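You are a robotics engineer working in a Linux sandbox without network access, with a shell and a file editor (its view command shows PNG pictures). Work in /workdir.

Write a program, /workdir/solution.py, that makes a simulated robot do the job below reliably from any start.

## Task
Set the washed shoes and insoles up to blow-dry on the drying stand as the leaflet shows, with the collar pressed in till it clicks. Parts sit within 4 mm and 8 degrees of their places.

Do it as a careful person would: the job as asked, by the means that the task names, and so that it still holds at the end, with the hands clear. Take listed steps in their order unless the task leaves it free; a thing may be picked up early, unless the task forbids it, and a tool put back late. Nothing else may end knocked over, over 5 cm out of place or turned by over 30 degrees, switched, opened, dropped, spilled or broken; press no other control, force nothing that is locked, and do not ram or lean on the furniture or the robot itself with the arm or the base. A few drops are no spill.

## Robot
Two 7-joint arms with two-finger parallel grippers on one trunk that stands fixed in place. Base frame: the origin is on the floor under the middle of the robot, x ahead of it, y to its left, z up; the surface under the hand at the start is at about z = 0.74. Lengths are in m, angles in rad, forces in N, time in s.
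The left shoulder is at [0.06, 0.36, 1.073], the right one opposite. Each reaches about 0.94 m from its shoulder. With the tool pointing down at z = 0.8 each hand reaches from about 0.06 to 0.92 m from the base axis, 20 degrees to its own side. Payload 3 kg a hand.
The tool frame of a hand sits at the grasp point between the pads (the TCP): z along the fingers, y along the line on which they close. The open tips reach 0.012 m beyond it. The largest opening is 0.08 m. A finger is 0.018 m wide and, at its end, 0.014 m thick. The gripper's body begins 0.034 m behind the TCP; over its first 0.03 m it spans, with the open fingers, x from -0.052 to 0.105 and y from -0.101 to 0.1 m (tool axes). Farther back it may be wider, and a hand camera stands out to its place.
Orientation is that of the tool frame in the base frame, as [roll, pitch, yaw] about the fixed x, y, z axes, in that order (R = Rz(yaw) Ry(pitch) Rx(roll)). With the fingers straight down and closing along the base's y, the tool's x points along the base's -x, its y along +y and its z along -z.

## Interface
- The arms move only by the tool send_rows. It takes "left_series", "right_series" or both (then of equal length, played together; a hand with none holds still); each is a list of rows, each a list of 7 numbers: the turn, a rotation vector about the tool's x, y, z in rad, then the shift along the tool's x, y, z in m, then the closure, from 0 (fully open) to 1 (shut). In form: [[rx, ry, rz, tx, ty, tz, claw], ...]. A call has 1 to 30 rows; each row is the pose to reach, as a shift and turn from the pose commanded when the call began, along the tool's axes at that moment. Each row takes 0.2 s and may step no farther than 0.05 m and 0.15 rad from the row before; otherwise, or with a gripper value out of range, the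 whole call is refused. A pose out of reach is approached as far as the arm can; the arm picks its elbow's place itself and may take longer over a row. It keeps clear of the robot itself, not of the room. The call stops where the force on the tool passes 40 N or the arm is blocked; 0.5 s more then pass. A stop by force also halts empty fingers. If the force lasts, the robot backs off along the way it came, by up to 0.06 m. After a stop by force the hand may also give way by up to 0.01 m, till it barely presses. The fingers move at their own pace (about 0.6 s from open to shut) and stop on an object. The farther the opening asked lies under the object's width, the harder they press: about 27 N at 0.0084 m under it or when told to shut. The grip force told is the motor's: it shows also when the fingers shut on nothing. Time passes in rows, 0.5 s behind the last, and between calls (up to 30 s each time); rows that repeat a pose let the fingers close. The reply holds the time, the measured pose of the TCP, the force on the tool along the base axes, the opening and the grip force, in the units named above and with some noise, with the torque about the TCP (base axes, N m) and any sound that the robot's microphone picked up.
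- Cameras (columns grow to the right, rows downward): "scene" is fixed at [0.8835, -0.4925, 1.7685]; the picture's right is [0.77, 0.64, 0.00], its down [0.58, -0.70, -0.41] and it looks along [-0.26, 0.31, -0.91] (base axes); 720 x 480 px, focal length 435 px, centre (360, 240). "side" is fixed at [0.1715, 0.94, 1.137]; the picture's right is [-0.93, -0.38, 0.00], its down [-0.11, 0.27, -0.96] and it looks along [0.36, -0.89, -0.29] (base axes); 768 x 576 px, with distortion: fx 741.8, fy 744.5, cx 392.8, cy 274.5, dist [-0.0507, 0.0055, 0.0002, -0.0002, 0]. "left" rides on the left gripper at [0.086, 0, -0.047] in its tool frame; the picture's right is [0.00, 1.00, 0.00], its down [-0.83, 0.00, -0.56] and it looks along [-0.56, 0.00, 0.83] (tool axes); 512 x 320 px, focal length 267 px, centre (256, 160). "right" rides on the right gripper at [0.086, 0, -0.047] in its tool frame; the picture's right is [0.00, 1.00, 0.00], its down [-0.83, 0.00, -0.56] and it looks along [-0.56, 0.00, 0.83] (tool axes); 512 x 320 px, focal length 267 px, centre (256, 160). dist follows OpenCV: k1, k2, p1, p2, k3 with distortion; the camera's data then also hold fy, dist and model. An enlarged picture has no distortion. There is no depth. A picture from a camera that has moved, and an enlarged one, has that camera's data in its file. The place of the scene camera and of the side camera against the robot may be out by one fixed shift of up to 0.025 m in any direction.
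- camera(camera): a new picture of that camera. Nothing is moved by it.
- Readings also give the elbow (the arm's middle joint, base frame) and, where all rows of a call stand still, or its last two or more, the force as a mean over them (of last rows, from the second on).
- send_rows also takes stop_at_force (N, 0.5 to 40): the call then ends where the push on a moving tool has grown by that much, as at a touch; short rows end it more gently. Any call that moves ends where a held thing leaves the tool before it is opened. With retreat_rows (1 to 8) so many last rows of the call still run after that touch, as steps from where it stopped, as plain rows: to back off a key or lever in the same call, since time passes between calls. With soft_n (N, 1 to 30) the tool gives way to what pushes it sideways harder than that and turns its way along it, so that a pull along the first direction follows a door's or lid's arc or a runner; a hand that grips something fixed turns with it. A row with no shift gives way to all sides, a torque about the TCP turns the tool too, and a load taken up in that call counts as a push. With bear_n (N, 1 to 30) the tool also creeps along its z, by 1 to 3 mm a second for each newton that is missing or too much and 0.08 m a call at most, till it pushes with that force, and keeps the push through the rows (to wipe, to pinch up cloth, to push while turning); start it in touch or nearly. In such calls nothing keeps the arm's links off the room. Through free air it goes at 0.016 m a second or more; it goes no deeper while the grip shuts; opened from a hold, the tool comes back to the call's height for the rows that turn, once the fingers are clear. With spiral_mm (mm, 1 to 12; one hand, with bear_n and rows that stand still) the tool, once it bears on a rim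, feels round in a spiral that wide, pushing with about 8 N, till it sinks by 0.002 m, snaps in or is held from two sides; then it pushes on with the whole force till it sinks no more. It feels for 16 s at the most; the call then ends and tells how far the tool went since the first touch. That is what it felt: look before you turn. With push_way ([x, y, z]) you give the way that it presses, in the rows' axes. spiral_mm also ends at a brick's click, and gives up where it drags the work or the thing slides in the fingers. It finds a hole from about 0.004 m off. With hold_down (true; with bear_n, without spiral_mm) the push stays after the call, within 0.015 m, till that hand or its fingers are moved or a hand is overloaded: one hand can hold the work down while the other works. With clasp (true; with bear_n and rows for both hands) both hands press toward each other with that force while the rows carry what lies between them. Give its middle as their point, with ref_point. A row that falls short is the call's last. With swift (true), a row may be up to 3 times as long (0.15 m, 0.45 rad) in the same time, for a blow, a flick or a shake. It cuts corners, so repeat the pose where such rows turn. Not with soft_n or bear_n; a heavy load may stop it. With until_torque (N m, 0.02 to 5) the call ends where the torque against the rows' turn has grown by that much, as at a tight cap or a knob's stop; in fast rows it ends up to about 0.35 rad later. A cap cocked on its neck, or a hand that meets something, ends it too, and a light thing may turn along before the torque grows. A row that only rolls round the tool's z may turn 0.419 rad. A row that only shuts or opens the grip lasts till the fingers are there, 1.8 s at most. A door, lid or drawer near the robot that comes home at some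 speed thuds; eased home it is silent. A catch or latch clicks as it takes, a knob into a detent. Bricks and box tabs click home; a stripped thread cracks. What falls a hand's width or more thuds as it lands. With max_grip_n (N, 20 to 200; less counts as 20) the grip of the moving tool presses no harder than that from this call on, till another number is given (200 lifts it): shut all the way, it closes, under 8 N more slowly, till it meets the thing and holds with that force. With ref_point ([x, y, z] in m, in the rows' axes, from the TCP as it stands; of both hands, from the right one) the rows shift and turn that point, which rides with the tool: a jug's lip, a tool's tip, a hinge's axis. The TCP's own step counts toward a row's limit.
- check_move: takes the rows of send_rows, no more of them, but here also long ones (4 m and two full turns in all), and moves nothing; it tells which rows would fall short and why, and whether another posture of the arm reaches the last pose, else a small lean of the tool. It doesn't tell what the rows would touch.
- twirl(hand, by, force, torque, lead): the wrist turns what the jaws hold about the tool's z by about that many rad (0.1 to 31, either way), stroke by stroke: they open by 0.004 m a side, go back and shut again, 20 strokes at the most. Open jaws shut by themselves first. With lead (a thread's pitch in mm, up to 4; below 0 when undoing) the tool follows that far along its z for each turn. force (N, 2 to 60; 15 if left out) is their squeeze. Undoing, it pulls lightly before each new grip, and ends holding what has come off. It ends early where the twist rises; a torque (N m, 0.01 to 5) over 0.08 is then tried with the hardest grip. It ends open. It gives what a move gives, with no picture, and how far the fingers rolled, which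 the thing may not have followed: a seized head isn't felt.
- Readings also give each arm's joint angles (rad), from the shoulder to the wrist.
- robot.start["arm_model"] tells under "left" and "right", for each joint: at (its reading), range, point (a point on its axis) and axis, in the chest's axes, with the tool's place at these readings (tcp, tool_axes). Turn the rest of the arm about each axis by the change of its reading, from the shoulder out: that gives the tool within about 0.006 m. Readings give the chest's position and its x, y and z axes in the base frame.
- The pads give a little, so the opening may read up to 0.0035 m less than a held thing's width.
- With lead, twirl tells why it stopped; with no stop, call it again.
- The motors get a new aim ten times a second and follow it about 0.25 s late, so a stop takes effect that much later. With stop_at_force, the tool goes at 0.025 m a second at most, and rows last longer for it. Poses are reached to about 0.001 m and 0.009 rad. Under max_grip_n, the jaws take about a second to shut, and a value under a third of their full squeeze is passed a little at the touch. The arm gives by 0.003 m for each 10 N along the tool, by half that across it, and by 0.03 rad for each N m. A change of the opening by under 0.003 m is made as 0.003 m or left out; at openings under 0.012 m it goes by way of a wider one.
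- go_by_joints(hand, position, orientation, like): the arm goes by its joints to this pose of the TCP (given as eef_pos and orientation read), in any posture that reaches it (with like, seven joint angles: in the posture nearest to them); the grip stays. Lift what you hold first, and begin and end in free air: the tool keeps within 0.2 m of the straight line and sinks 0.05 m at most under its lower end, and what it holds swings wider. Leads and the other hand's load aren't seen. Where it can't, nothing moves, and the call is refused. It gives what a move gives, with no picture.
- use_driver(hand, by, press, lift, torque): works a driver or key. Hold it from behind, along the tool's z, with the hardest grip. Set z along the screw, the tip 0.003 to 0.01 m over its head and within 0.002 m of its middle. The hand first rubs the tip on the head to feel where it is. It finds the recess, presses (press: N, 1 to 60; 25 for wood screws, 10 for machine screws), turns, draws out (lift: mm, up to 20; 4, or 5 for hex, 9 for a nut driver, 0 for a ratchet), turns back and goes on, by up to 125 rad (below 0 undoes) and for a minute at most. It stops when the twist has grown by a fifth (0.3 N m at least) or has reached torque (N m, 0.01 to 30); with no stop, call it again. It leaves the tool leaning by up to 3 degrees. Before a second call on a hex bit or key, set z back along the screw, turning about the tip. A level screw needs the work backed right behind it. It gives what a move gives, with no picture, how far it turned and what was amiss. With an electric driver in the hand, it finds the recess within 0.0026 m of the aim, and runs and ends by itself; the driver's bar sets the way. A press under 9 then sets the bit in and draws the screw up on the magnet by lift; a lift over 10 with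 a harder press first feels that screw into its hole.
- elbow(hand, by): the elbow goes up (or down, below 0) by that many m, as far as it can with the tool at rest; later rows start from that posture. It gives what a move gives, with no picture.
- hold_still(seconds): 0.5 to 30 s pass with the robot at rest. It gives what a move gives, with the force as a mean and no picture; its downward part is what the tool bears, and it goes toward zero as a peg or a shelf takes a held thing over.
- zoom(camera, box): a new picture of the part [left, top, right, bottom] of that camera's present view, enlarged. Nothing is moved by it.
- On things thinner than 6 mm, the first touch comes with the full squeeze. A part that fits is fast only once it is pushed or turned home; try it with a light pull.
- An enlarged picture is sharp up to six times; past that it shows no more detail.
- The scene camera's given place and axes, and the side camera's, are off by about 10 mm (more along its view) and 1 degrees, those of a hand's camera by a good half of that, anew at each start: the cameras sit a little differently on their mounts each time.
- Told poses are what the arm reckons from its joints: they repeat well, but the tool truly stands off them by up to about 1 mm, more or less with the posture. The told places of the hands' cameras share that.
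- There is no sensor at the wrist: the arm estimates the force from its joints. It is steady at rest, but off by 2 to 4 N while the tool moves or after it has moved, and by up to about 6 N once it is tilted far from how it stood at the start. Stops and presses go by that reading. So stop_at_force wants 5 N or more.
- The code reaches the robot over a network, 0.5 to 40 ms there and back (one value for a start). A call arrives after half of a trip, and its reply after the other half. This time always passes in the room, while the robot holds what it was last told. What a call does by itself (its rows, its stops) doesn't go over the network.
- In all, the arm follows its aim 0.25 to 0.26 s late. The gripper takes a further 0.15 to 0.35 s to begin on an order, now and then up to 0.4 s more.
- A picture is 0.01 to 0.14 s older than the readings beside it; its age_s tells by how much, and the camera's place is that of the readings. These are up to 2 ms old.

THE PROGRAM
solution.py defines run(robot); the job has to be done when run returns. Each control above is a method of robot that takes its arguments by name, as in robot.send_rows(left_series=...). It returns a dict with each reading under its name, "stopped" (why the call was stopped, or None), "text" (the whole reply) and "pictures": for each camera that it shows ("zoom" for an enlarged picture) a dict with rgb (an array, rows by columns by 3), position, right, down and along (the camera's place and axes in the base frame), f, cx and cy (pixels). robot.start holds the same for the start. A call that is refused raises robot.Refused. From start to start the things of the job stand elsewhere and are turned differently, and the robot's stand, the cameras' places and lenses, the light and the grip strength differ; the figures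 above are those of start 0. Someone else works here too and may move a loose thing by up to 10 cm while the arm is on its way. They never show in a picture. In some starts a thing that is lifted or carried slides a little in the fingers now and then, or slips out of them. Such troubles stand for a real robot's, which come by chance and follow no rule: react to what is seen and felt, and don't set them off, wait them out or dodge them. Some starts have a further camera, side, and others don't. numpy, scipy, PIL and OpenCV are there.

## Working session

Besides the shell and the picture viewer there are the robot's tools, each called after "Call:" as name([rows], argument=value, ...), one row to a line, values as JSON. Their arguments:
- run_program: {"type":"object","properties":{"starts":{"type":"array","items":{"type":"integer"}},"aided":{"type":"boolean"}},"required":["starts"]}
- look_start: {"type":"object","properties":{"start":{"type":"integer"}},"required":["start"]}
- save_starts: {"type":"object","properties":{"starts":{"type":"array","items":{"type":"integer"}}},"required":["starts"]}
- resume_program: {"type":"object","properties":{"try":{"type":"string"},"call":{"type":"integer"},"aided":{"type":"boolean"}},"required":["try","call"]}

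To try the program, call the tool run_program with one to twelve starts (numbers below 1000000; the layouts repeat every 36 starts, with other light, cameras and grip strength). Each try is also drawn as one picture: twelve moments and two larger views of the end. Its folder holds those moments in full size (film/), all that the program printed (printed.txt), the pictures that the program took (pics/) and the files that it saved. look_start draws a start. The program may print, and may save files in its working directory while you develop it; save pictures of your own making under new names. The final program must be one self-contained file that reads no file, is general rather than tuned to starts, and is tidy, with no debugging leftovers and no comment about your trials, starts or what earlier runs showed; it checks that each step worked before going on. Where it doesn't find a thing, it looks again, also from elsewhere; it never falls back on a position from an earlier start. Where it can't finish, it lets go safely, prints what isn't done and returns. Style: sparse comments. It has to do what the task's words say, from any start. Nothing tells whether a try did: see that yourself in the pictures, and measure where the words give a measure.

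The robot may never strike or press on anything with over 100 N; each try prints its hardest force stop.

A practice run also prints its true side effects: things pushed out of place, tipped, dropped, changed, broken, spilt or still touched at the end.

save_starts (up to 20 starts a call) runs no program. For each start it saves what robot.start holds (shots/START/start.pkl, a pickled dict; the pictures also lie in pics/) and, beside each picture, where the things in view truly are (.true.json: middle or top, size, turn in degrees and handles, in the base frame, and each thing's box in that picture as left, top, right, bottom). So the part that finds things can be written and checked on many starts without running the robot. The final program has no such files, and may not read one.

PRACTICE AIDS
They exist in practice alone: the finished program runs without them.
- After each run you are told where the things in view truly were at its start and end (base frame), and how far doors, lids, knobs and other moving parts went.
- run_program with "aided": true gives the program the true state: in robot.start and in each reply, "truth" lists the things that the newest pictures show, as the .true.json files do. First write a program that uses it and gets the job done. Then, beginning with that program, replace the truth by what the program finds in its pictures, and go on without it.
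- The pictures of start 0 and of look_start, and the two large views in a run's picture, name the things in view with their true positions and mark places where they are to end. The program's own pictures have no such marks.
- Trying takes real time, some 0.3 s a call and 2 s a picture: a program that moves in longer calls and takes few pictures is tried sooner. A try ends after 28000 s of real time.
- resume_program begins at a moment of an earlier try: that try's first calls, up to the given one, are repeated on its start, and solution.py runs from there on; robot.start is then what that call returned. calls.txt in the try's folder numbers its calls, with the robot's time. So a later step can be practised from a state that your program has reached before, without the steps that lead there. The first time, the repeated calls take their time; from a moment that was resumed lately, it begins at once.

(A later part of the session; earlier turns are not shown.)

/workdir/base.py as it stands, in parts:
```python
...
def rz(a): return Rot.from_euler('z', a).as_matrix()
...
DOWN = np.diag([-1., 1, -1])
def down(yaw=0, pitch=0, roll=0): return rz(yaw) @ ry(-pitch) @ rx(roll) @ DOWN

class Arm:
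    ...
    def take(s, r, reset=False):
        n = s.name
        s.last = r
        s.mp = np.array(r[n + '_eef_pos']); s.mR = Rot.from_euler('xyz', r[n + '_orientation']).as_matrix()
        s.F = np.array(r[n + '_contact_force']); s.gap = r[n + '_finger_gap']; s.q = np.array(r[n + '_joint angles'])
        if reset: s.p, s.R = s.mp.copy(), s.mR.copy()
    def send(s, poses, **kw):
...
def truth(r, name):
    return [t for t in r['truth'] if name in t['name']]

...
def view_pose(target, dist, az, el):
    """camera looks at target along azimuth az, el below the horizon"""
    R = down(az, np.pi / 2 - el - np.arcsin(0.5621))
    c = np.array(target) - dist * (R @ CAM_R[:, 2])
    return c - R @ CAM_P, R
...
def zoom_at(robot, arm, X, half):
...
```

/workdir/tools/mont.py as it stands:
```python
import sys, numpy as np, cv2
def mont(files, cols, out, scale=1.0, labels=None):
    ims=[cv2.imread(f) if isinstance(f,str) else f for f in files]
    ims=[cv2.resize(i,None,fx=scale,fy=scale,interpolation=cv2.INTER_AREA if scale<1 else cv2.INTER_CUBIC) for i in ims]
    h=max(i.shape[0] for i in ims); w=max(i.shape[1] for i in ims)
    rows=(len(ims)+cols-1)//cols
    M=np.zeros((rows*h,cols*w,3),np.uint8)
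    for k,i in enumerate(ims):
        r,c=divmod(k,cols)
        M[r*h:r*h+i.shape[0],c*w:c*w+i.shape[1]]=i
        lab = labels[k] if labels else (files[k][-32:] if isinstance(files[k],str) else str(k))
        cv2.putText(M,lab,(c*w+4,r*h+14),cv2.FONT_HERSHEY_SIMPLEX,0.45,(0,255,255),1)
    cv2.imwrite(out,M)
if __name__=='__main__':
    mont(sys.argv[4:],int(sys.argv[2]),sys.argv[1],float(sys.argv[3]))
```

View /workdir/tmp/a.png

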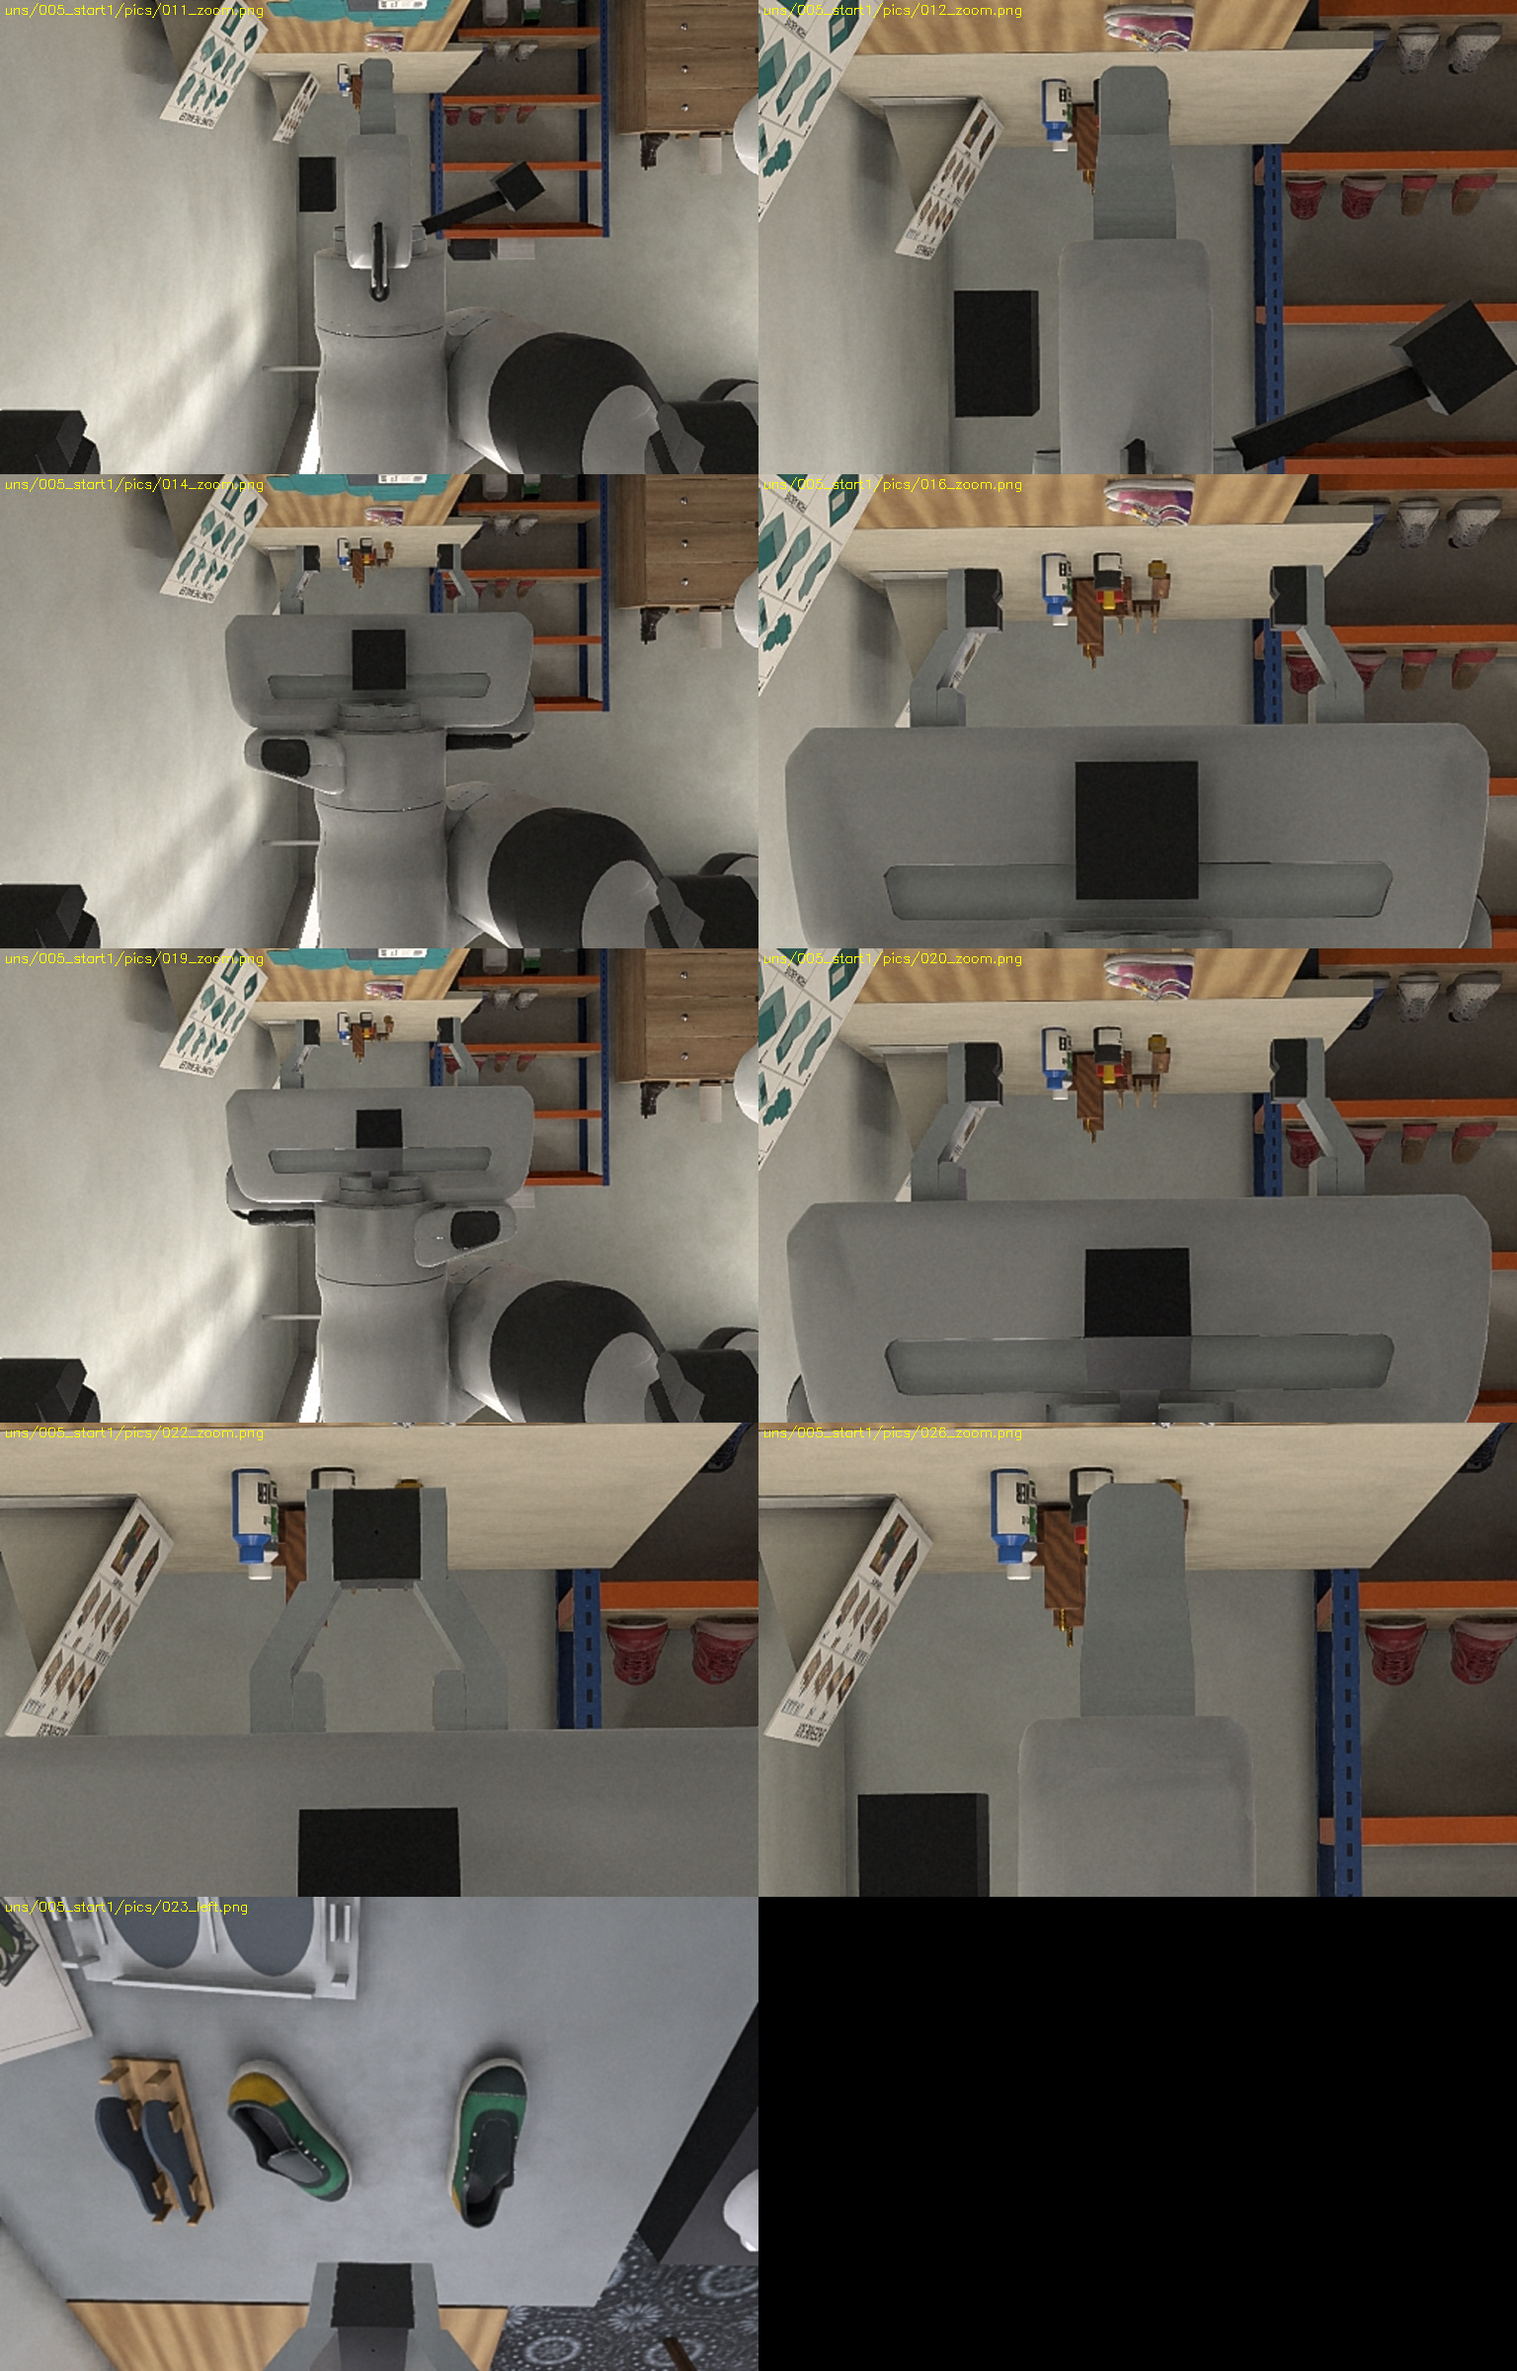

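```bash
cd /workdir; cat >> base.py <<'EOF'

SH = {'left': np.array([0.06, 0.36, 1.073]), 'right': np.array([0.06, -0.36, 1.073])}
def wrap(a): return (a + np.pi) % (2 * np.pi) - np.pi
def posture(name, p, R):
    z = R[:, 2]; w7 = p - 0.207 * z; d = w7 - SH[name]
    h = np.array([d[0], d[1], 0]); h /= np.linalg.norm(h)
    f = h * 0.9 + [0, 0, -0.4]
    u = f - z * (f @ z); u /= np.linalg.norm(u)
    w = w7 - 0.088 * u
    a = np.arctan2(u @ R[:, 1], -u @ R[:, 0])
    q7 = -a if name == 'left' else a
    q7 = wrap(q7 + 0.785) - 0.785
    return np.linalg.norm(w - SH[name]), q7
def swing_twist(R):
    z = R[:, 2]; ax = np.cross([0, 0, -1], z); s = np.linalg.norm(ax)
    sw = ax / s * np.arctan2(s, -z[2]) if s > 1e-9 else np.zeros(3)
    T = Rot.from_rotvec(-sw).as_matrix() @ R @ DOWN
    return sw, np.arctan2(T[1, 0], T[0, 0])
def free_yaw(name, p, yaw):
    d = p - SH[name]; mid = np.arctan2(d[1], d[0]) + (-0.785 if name == 'left' else 0.785)
    return mid + wrap(yaw - mid)
def path(A, p0, R0, p1, R1, v=0.045, w=0.13):
    s0, y0 = swing_twist(R0); s1, y1 = swing_twist(R1)
    y0 = free_yaw(A.name, p0 - 0.207 * R0[:, 2], y0); y1 = free_yaw(A.name, p1 - 0.207 * R1[:, 2], y1)
    n = max(1, int(np.ceil(max(np.linalg.norm(p1 - p0) / v, (abs(y1 - y0) + np.linalg.norm(s1 - s0)) / w))))
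    return [(p0 + (p1 - p0) * t, Rot.from_rotvec(s0 + (s1 - s0) * t).as_matrix() @ rz(y0 + (y1 - y0) * t) @ DOWN, A.claw) for t in np.arange(1, n + 1) / n]
def travel(A, p, R, zs=0.93, hold=2):
    p = np.array(p, float)
    a = A.p.copy(); a[2] = max(a[2], zs); b = p.copy(); b[2] = max(b[2], zs)
    ps = path(A, A.p, A.R, a, A.R) + path(A, a, A.R, b, R) + path(A, b, R, p, R)
    r = A.send(ps + [ps[-1]] * hold)
    e = np.linalg.norm(A.mp - p), np.linalg.norm(Rot.from_matrix(A.mR.T @ R).as_rotvec())
    if e[0] > 0.004 or e[1] > 0.02:
        print('short', e, r['text'][:200]); A.take(r, True)
    return r
EOF
cat > exp1.py <<'EOF'
def ok(A, p, R):
    d, q7 = posture(A.name, p, R)
    if d > 0.70 or d < 0.3 or not -3.4 < q7 < 1.85: return False
    pts = np.array([[0,0,.012],[0,.1,-.034],[0,-.1,-.034],[.11,0,-.04],[-.05,0,-.04],[0,0,-.2]]) @ R.T + p
    if (pts[:, 2] < 0.835).any(): return False
    if ((pts[:, 0] > 0.76 + (pts[:, 2] - 0.74) * 0.6) & (pts[:, 2] < 1.06) & (abs(pts[:, 1] + 0.04) < 0.3)).any(): return False
    if pts[:, 0].max() > 0.95 or pts[:, 1].min() < -0.62: return False
    return True
def run(robot):
    L = Arm(robot, 'left'); R = Arm(robot, 'right')
    T = robot.start['truth']; data = []
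    def snap(A, tag, X, half):
        r = zoom_at(robot, A, X, half) if half else robot.camera(camera=A.name)
        p = dict(list(r['pictures'].values())[0]); p['tag'] = tag; p['arm'] = A.name; p['q'] = A.q; data.append(p)
    def orbit(A, tag, X, half, dist, views, extra=()):
        for az, el in views:
            p, Rm = view_pose(X, dist, np.radians(az), np.radians(el))
            if not ok(A, p, Rm): continue
            travel(A, p, Rm, zs=0.92)
            snap(A, f'{tag}_{az}_{el}_full', X, 0)
            if half: snap(A, f'{tag}_{az}_{el}', X, half)
            for k, (Y, h) in enumerate(extra): snap(A, f'{tag}_{az}_{el}_x{k}', Y, h)
    V = [(-170, 55), (-90, 90), (-90, 55), (-90, 25), (-45, 40), (0, 90), (0, 55), (0, 20), (45, 40), (90, 25), (90, 55), (90, 90), (170, 55)]
    travel(R, [0.35, -0.45, 1.05], down(0))
    st = truth(robot.start, 'stand')[0]; S = np.array(st['centre']); Rs = rz(np.radians(st['yaw']))
    loc = lambda x, y, z: np.array([S[0], S[1], 0.74]) + Rs @ [x, y, z]
    orbit(L, 'stand', S, 0.14, 0.32, V, [(loc(0.11, 0, 0.04), 0.07), (loc(-0.12, 0.1, 0.02), 0.04), (loc(-0.0, 0.1, 0.02), 0.04), (loc(-0.12, -0.1, 0.02), 0.04), (loc(-0.0, -0.1, 0.02), 0.04)])
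    for k, t in enumerate(truth(robot.start, 'shoe')):
        orbit(L, f'shoe{k}', t['centre'], 0.075, 0.3, V + [(-135, 30), (-20, 20), (20, 20)])
    t = truth(robot.start, 'insole holder')[0]
    orbit(L, 'rack', np.array(t['centre']) + [0, 0, 0.02], 0.075, 0.3, V + [(-70, 50), (70, 50)])
    travel(L, [0.35, 0.45, 1.05], down(0))
    orbit(R, 'stand', S, 0.14, 0.32, V, [(loc(0.11, 0, 0.04), 0.07)])
    for n, half in (('joiner', 0.04), ('cartridge', 0.03), ('collar', 0.04), ('spout', 0.05), ('hair', 0.085), ('dryer holder', 0.06)):
        for k, t in enumerate(truth(robot.start, n)):
            orbit(R, f'{n[:5]}{k}', t['centre'], half, 0.3, V if k == 0 or n == 'spout' else V[5:8])
    pickle.dump((T, data), open('data1.pkl', 'wb'))
    print(len(data))
EOF
cat base.py exp1.py > solution.py
```

```text
(no output)
```

Call:
run_program(starts=[1], aided=true)

```text
start 1: the program ran to its end; ended at 428 s after 357 calls; force stops 0; side effects: none; picture: runs/006_start1/film.png
truly, at the start (base frame, m): drying stand middle [0.676, -0.043, 0.761], turned -94.0 degrees; washed green shoe middle [0.442, 0.276, 0.774], turned 86.0 degrees; washed insole middle [0.764, 0.294, 0.782], turned -93.0 degrees; pipe joiner middle [0.627, -0.291, 0.771], turned 7.0 degrees; air spout middle [0.588, -0.534, 0.768], turned -28.0 degrees; washed green shoe middle [0.639, 0.277, 0.774], turned -63.0 degrees; washed insole middle [0.804, 0.292, 0.782], turned -93.0 degrees; pipe joiner middle [0.45, -0.309, 0.771], turned 118.0 degrees; air spout middle [0.467, -0.064, 0.768], turned 178.0 degrees; scent cartridge middle [0.538, -0.296, 0.751], turned 53.0 degrees; travel hair dryer middle [0.765, -0.454, 0.761], turned 96.0 degrees; dryer collar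 middle [0.591, -0.429, 0.76], turned -85.0 degrees; wooden dryer holder middle [0.738, -0.29, 0.758], turned -90.0 degrees; wooden insole holder middle [0.785, 0.293, 0.76], turned -93.0 degrees; leaflet middle [0.917, -0.04, 0.873], turned -90.0 degrees
truly, at the end (base frame, m): drying stand middle [0.676, -0.043, 0.761], turned -94.0 degrees; washed green shoe middle [0.442, 0.276, 0.774], turned 86.0 degrees; washed insole middle [0.764, 0.294, 0.782], turned -93.0 degrees; pipe joiner middle [0.627, -0.291, 0.771], turned 7.0 degrees; air spout middle [0.588, -0.534, 0.768], turned -28.0 degrees; washed green shoe middle [0.639, 0.277, 0.774], turned -63.0 degrees; washed insole middle [0.804, 0.292, 0.782], turned -93.0 degrees; pipe joiner middle [0.45, -0.309, 0.771], turned 118.0 degrees; air spout middle [0.467, -0.064, 0.768], turned 178.0 degrees; scent cartridge middle [0.538, -0.296, 0.751], turned 53.0 degrees; travel hair dryer middle [0.765, -0.454, 0.761], turned 96.0 degrees; dryer collar middle [0.591, -0.429, 0.76], turned -85.0 degrees; wooden dryer holder middle [0.738, -0.29, 0.758], turned -90.0 degrees; leaflet middle [0.917, -0.04, 0.873], turned -90.0 degrees
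STOP stopped in row 15 (right hand): the arm was blocked (forearm on something outside); the commanded pose is now the measured one
short (np.float64(0.06044748746755662), np.float64(0.42038216397288514)) time: 358.5
left_eef_pos: [0.3496, 0.4501, 1.049]
left_orientation: [-3.14, -0.002, 3.141]
left_contact_force: [-1.5, -0.4, 0.9]
left_ft_torque: [-0.01, -0.21, -0.02]
left_finger_gap: 0.08
left_grip_f
243
```

```bash
cd /workdir; d=$(ls -d runs/*|tail -1); ls $d; cat $d/printed.txt | cut -c1-300 | head -30; df -h /workdir | tail -1; du -sh runs
```

```text
calls.txt
data1.pkl
film
film.png
pics
printed.txt
solution.py
STOP stopped in row 15 (right hand): the arm was blocked (forearm on something outside); the commanded pose is now the measured one
short (np.float64(0.06044748746755662), np.float64(0.42038216397288514)) time: 358.5
left_eef_pos: [0.3496, 0.4501, 1.049]
left_orientation: [-3.14, -0.002, 3.141]
left_contact_force: [-1.5, -0.4, 0.9]
left_ft_torque: [-0.01, -0.21, -0.02]
left_finger_gap: 0.08
left_grip_f
243
/dev/vda        252G  1.6G   80G   2% /
207M	runs
```

```bash
cd /workdir; cp runs/006_start1/data1.pkl tmp/; grep -n -B4 -A3 "358\.\|35[5-9]\.[0-9] s" runs/006_start1/calls.txt | head -30; cat > tools/ds.py <<'EOF'
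import pickle, sys, cv2, numpy as np, re
sys.path.insert(0,'/workdir/tools')
from mont import mont
def load(f): return pickle.load(open(f,'rb'))
def show(data, pat, out, cols=3, scale=1.0, gain=1.0):
    sel=[p for p in data if re.search(pat,p['tag']+'@'+p['arm'])]
    mont([cv2.convertScaleAbs(p['rgb'][...,::-1],alpha=gain) for p in sel],cols,out,scale,[p['tag']+p['arm'][0] for p in sel])
    print(len(sel))
EOF
python3 - <<'EOF'
import sys; sys.path.insert(0,'tools')
from ds import *
T,D=load('tmp/data1.pkl')
print([p['tag'] for p in D if 'full' in p['tag']])
show(D,r'^stand_-?\d+_\d+(_x0)?@l','tmp/a.png')
show(D,r'^shoe\d_-?\d+_\d+@','tmp/b.png')
EOF
```

```text
294-294 352.5 s camera
295-295 352.5 s zoom
296-296 354.9 s send_rows
297-297 354.9 s camera
298:298 355.0 s zoom
299:299 358.5 s send_rows
300:300 358.5 s camera
301:301 358.6 s zoom
302-302 361.1 s send_rows
303-303 361.2 s camera
304-304 361.2 s zoom
['stand_-90_55_full', 'stand_-90_25_full', 'stand_-45_40_full', 'stand_0_55_full', 'stand_0_20_full', 'stand_45_40_full', 'stand_90_90_full', 'shoe0_-170_55_full', 'shoe0_-90_90_full', 'shoe0_-90_55_full', 'shoe0_-90_25_full', 'shoe0_0_90_full', 'shoe0_90_90_full', 'shoe0_170_55_full', 'shoe0_-135_30_full', 'shoe1_-170_55_full', 'shoe1_-90_90_full', 'shoe1_-90_55_full', 'shoe1_-90_25_full', 'shoe1_-45_40_full', 'shoe1_0_90_full', 'shoe1_0_55_full', 'shoe1_45_40_full', 'shoe1_90_90_full', 'shoe1_170_55_full', 'shoe1_-135_30_full', 'rack_-90_90_full', 'rack_-90_55_full', 'rack_-90_25_full', 'rack_-45_40_full', 'rack_0_55_full', 'rack_0_20_full', 'rack_45_40_full', 'rack_90_55_full', 'rack_90_90_full', 'rack_-70_50_full', 'rack_70_50_full', 'stand_-90_90_full', 'stand_-45_40_full', 'stand_0_55_full', 'stand_0_20_full', 'stand_45_40_full', 'stand_90_25_full', 'stand_90_55_full',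 'stand_170_55_full', 'joine0_-170_55_full', 'joine0_-90_90_full', 'joine0_-90_55_full', 'joine0_-45_40_full', 'joine0_0_90_full', 'joine0_0_55_full', 'joine0_45_40_full', 'joine0_90_25_full', 'joine0_90_55_full', 'joine0_90_90_full', 'joine0_170_55_full', 'joine1_0_90_full', 'cartr0_-170_55_full', 'cartr0_-90_90_full', 'cartr0_-45_40_full', 'cartr0_0_90_full', 'cartr0_0_55_full', 'cartr0_90_25_full', 'cartr0_90_55_full', 'cartr0_90_90_full', 'cartr0_170_55_full', 'colla0_-90_90_full', 'colla0_-90_55_full', 'colla0_-45_40_full', 'colla0_0_90_full', 'colla0_0_55_full', 'colla0_45_40_full', 'colla0_90_90_full', 'colla0_170_55_full', 'spout0_-90_55_full', 'spout0_-45_40_full', 'spout0_90_90_full', 'spout1_-170_55_full', 'spout1_-90_90_full', 'spout1_0_90_full', 'spout1_0_55_full', 'spout1_90_25_full', 'spout1_90_55_full', 'spout1_90_90_full', 'spout1_170_55_full', 'hair0_-90_90_full', 'hair0_-90_55_full', 'hair0_-45_40_full', 'hair0_0_55_full', 'hair0_0_20_full', 'hair0_90_90_full', 'dryer0_-90_90_full', 'dryer0_-90_55_full', 'dryer0_-45_40_full', 'dryer0_0_55_full', 'dryer0_0_20_full', 'dryer0_45_40_full', 'dryer0_90_25_full', 'dryer0_90_55_full', 'dryer0_90_90_full']
14
19
```

View /workdir/tmp/a.png

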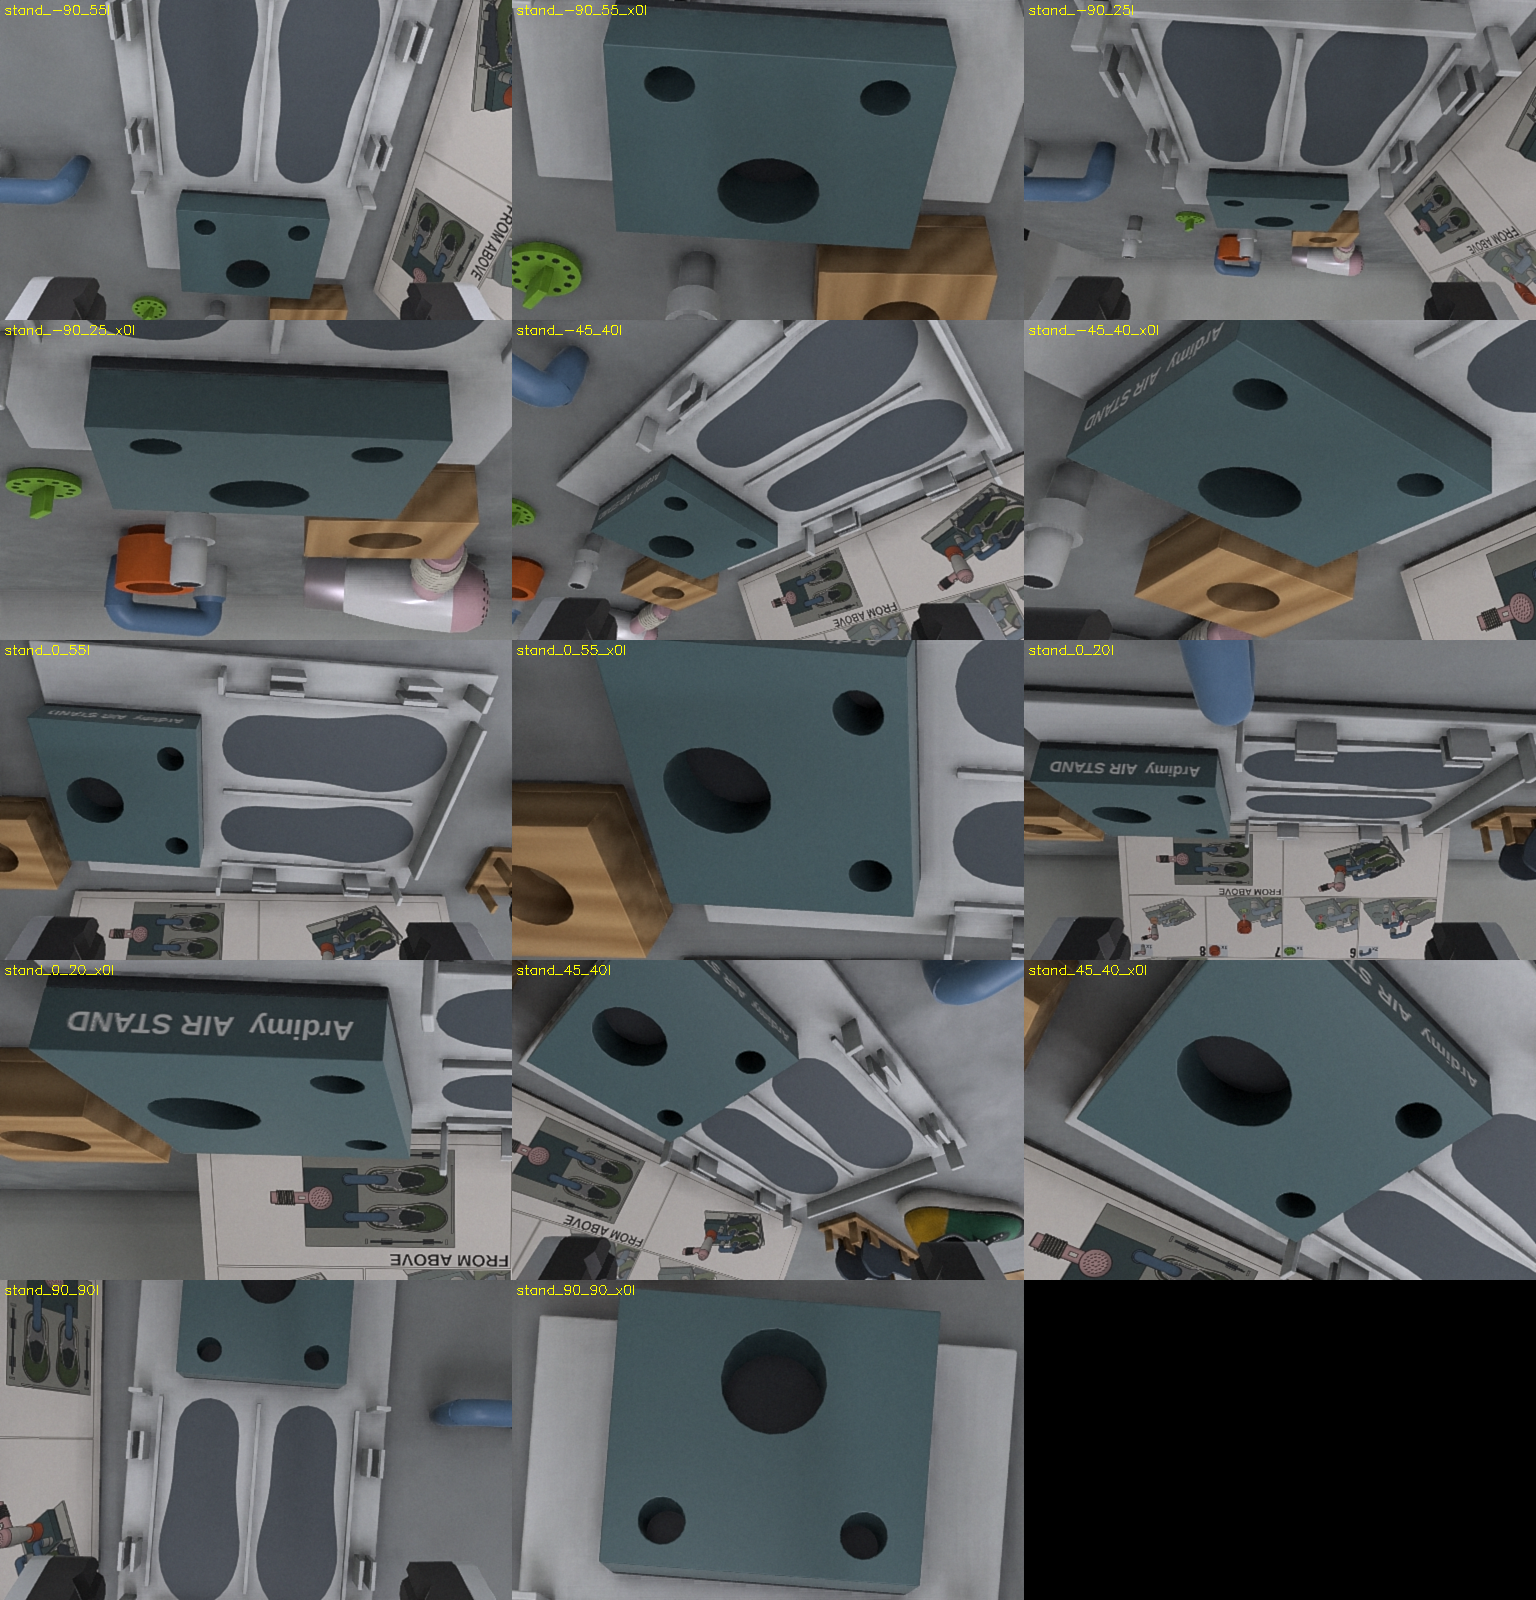

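View /workdir/tmp/b.png

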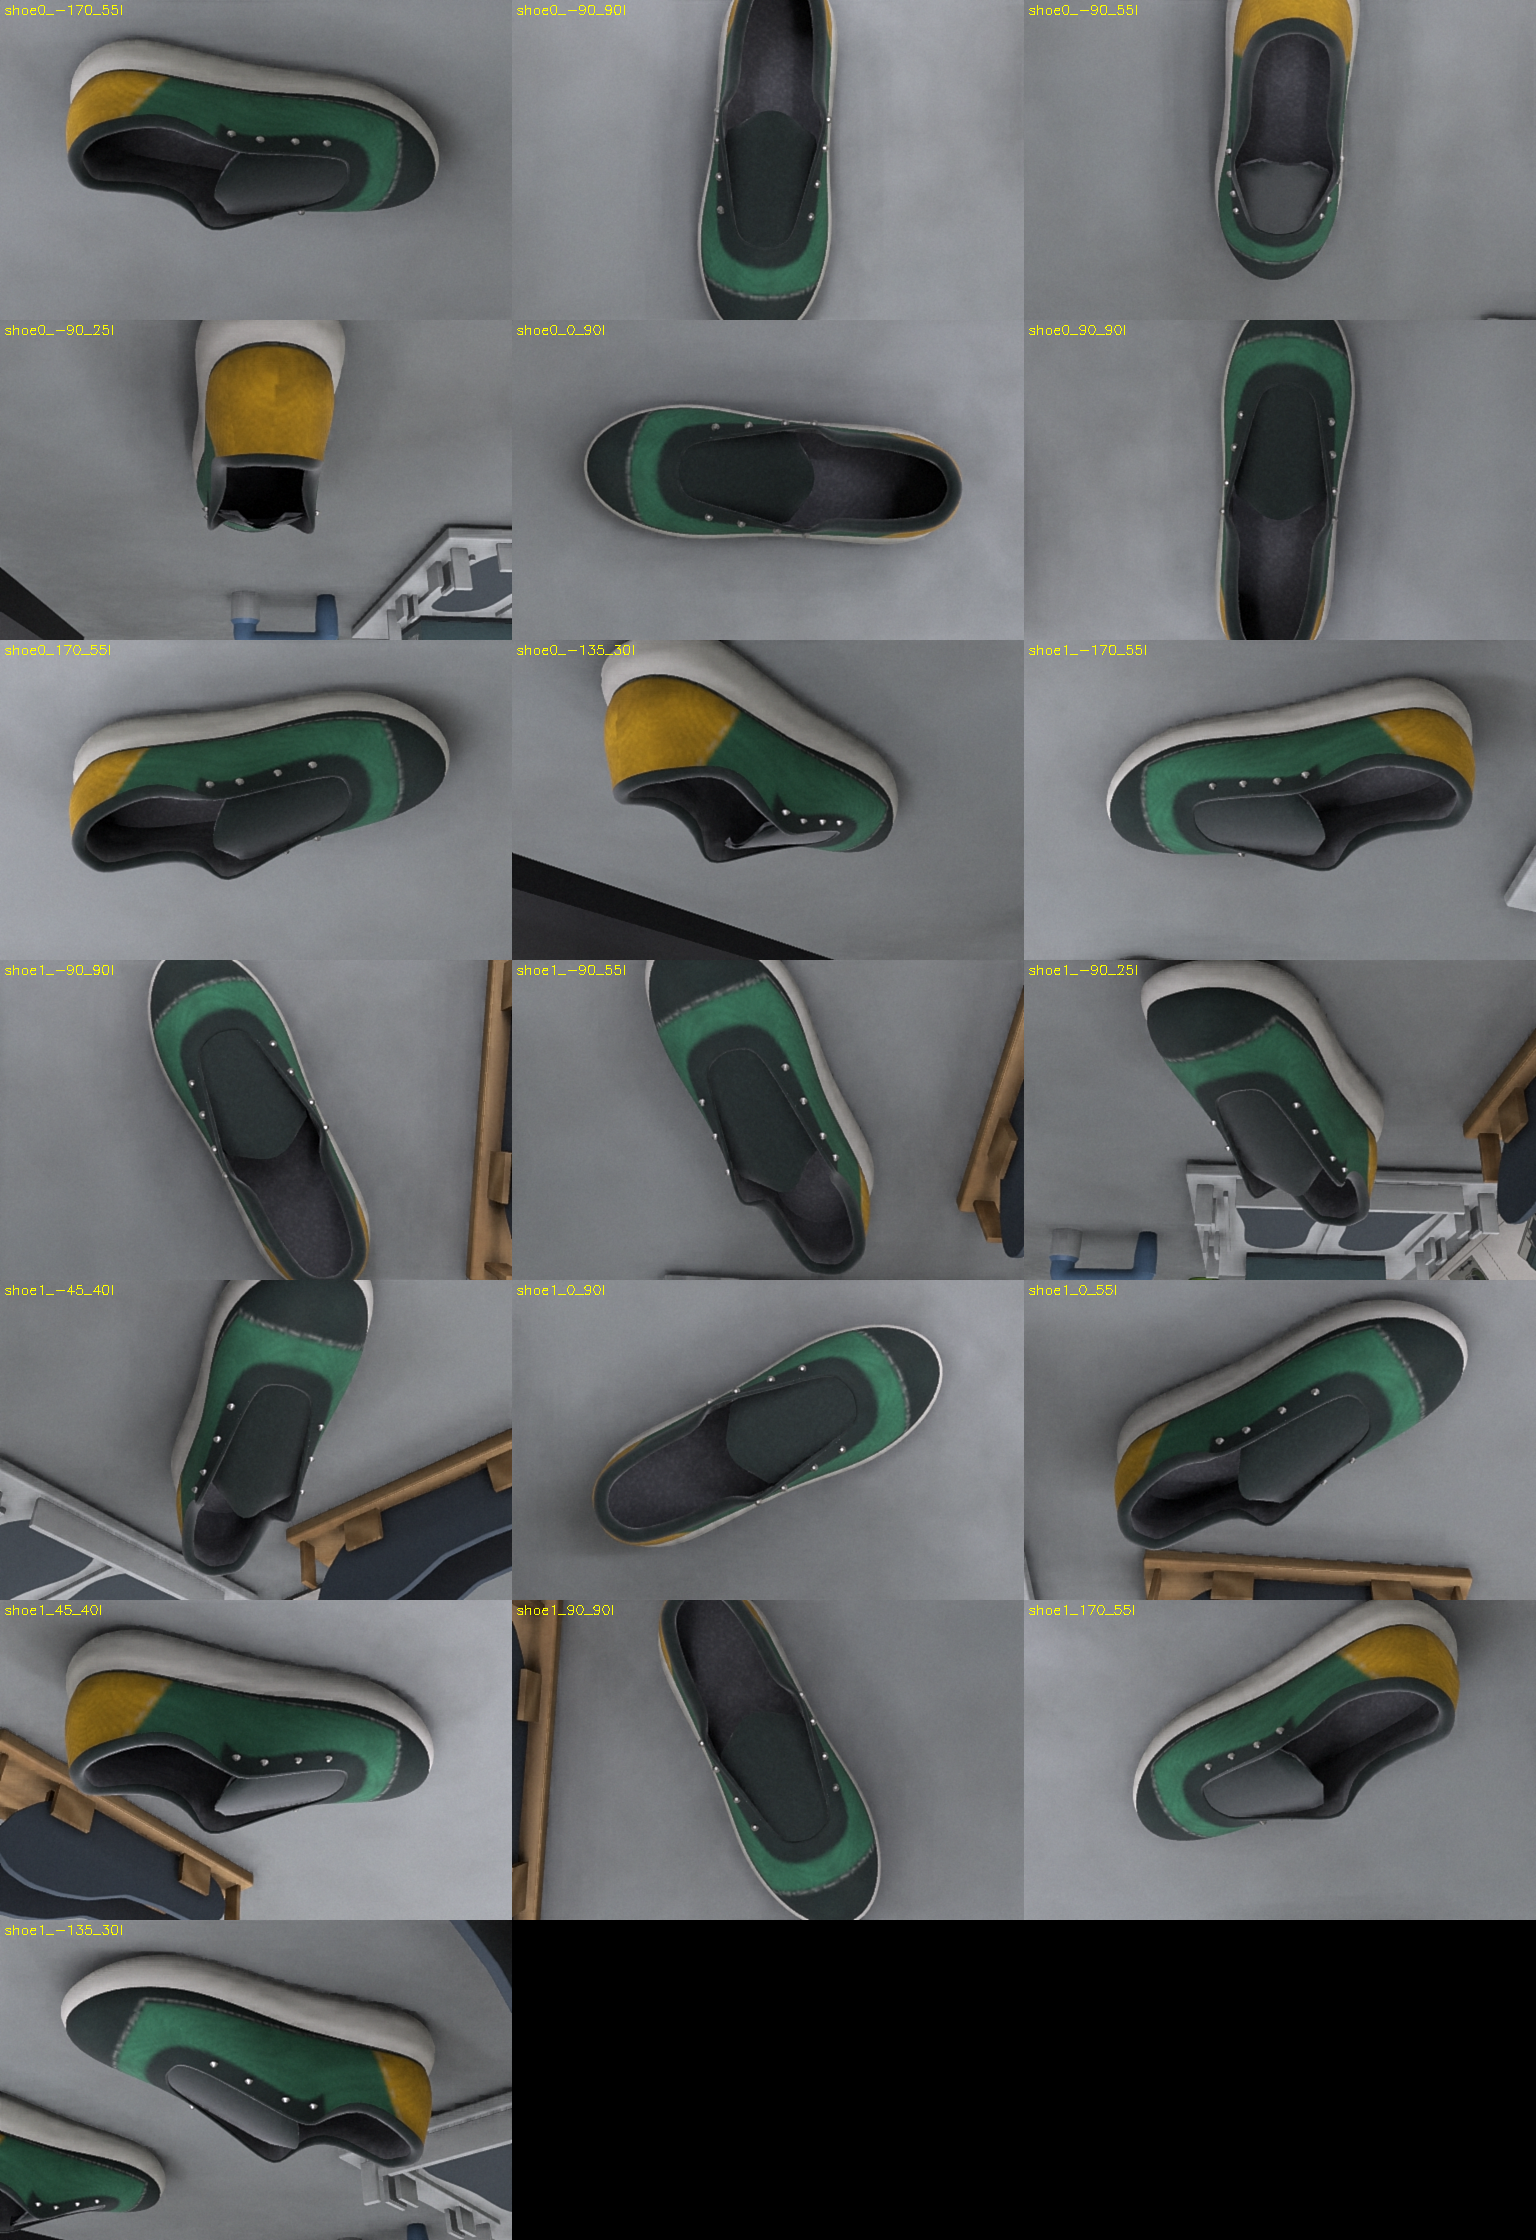

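```bash
cd /workdir; python3 - <<'EOF'
import sys; sys.path.insert(0,'tools')
from ds import *
T,D=load('tmp/data1.pkl')
show(D,r'^(rack|hair0)_-?\d+_\d+@','tmp/a.png',gain=1.3)
show(D,r'^(joine0|cartr0|colla0|spout1)_(-90_90|-45_40|0_55|90_25|170_55)@','tmp/b.png',gain=1.2)
for p in D:
    if p['tag'].startswith('spout0') and 'full' in p['tag']: print(p['tag'],p['position'],p['q'])
EOF
```

```text
17
18
spout0_-90_55_full [ 0.5885 -0.3623  1.0149] [ 2.143 -0.145 -2.297  2.231 -0.164  0.822  1.524]
spout0_-45_40_full [ 0.4256 -0.3715  0.9616] [ 2.217  0.229 -2.335  2.728 -0.026  0.358  0.698]
spout0_90_90_full [ 0.5878 -0.5338  1.0687] [ 2.217 -0.164 -2.288  2.213 -0.901  0.997 -1.068]
```

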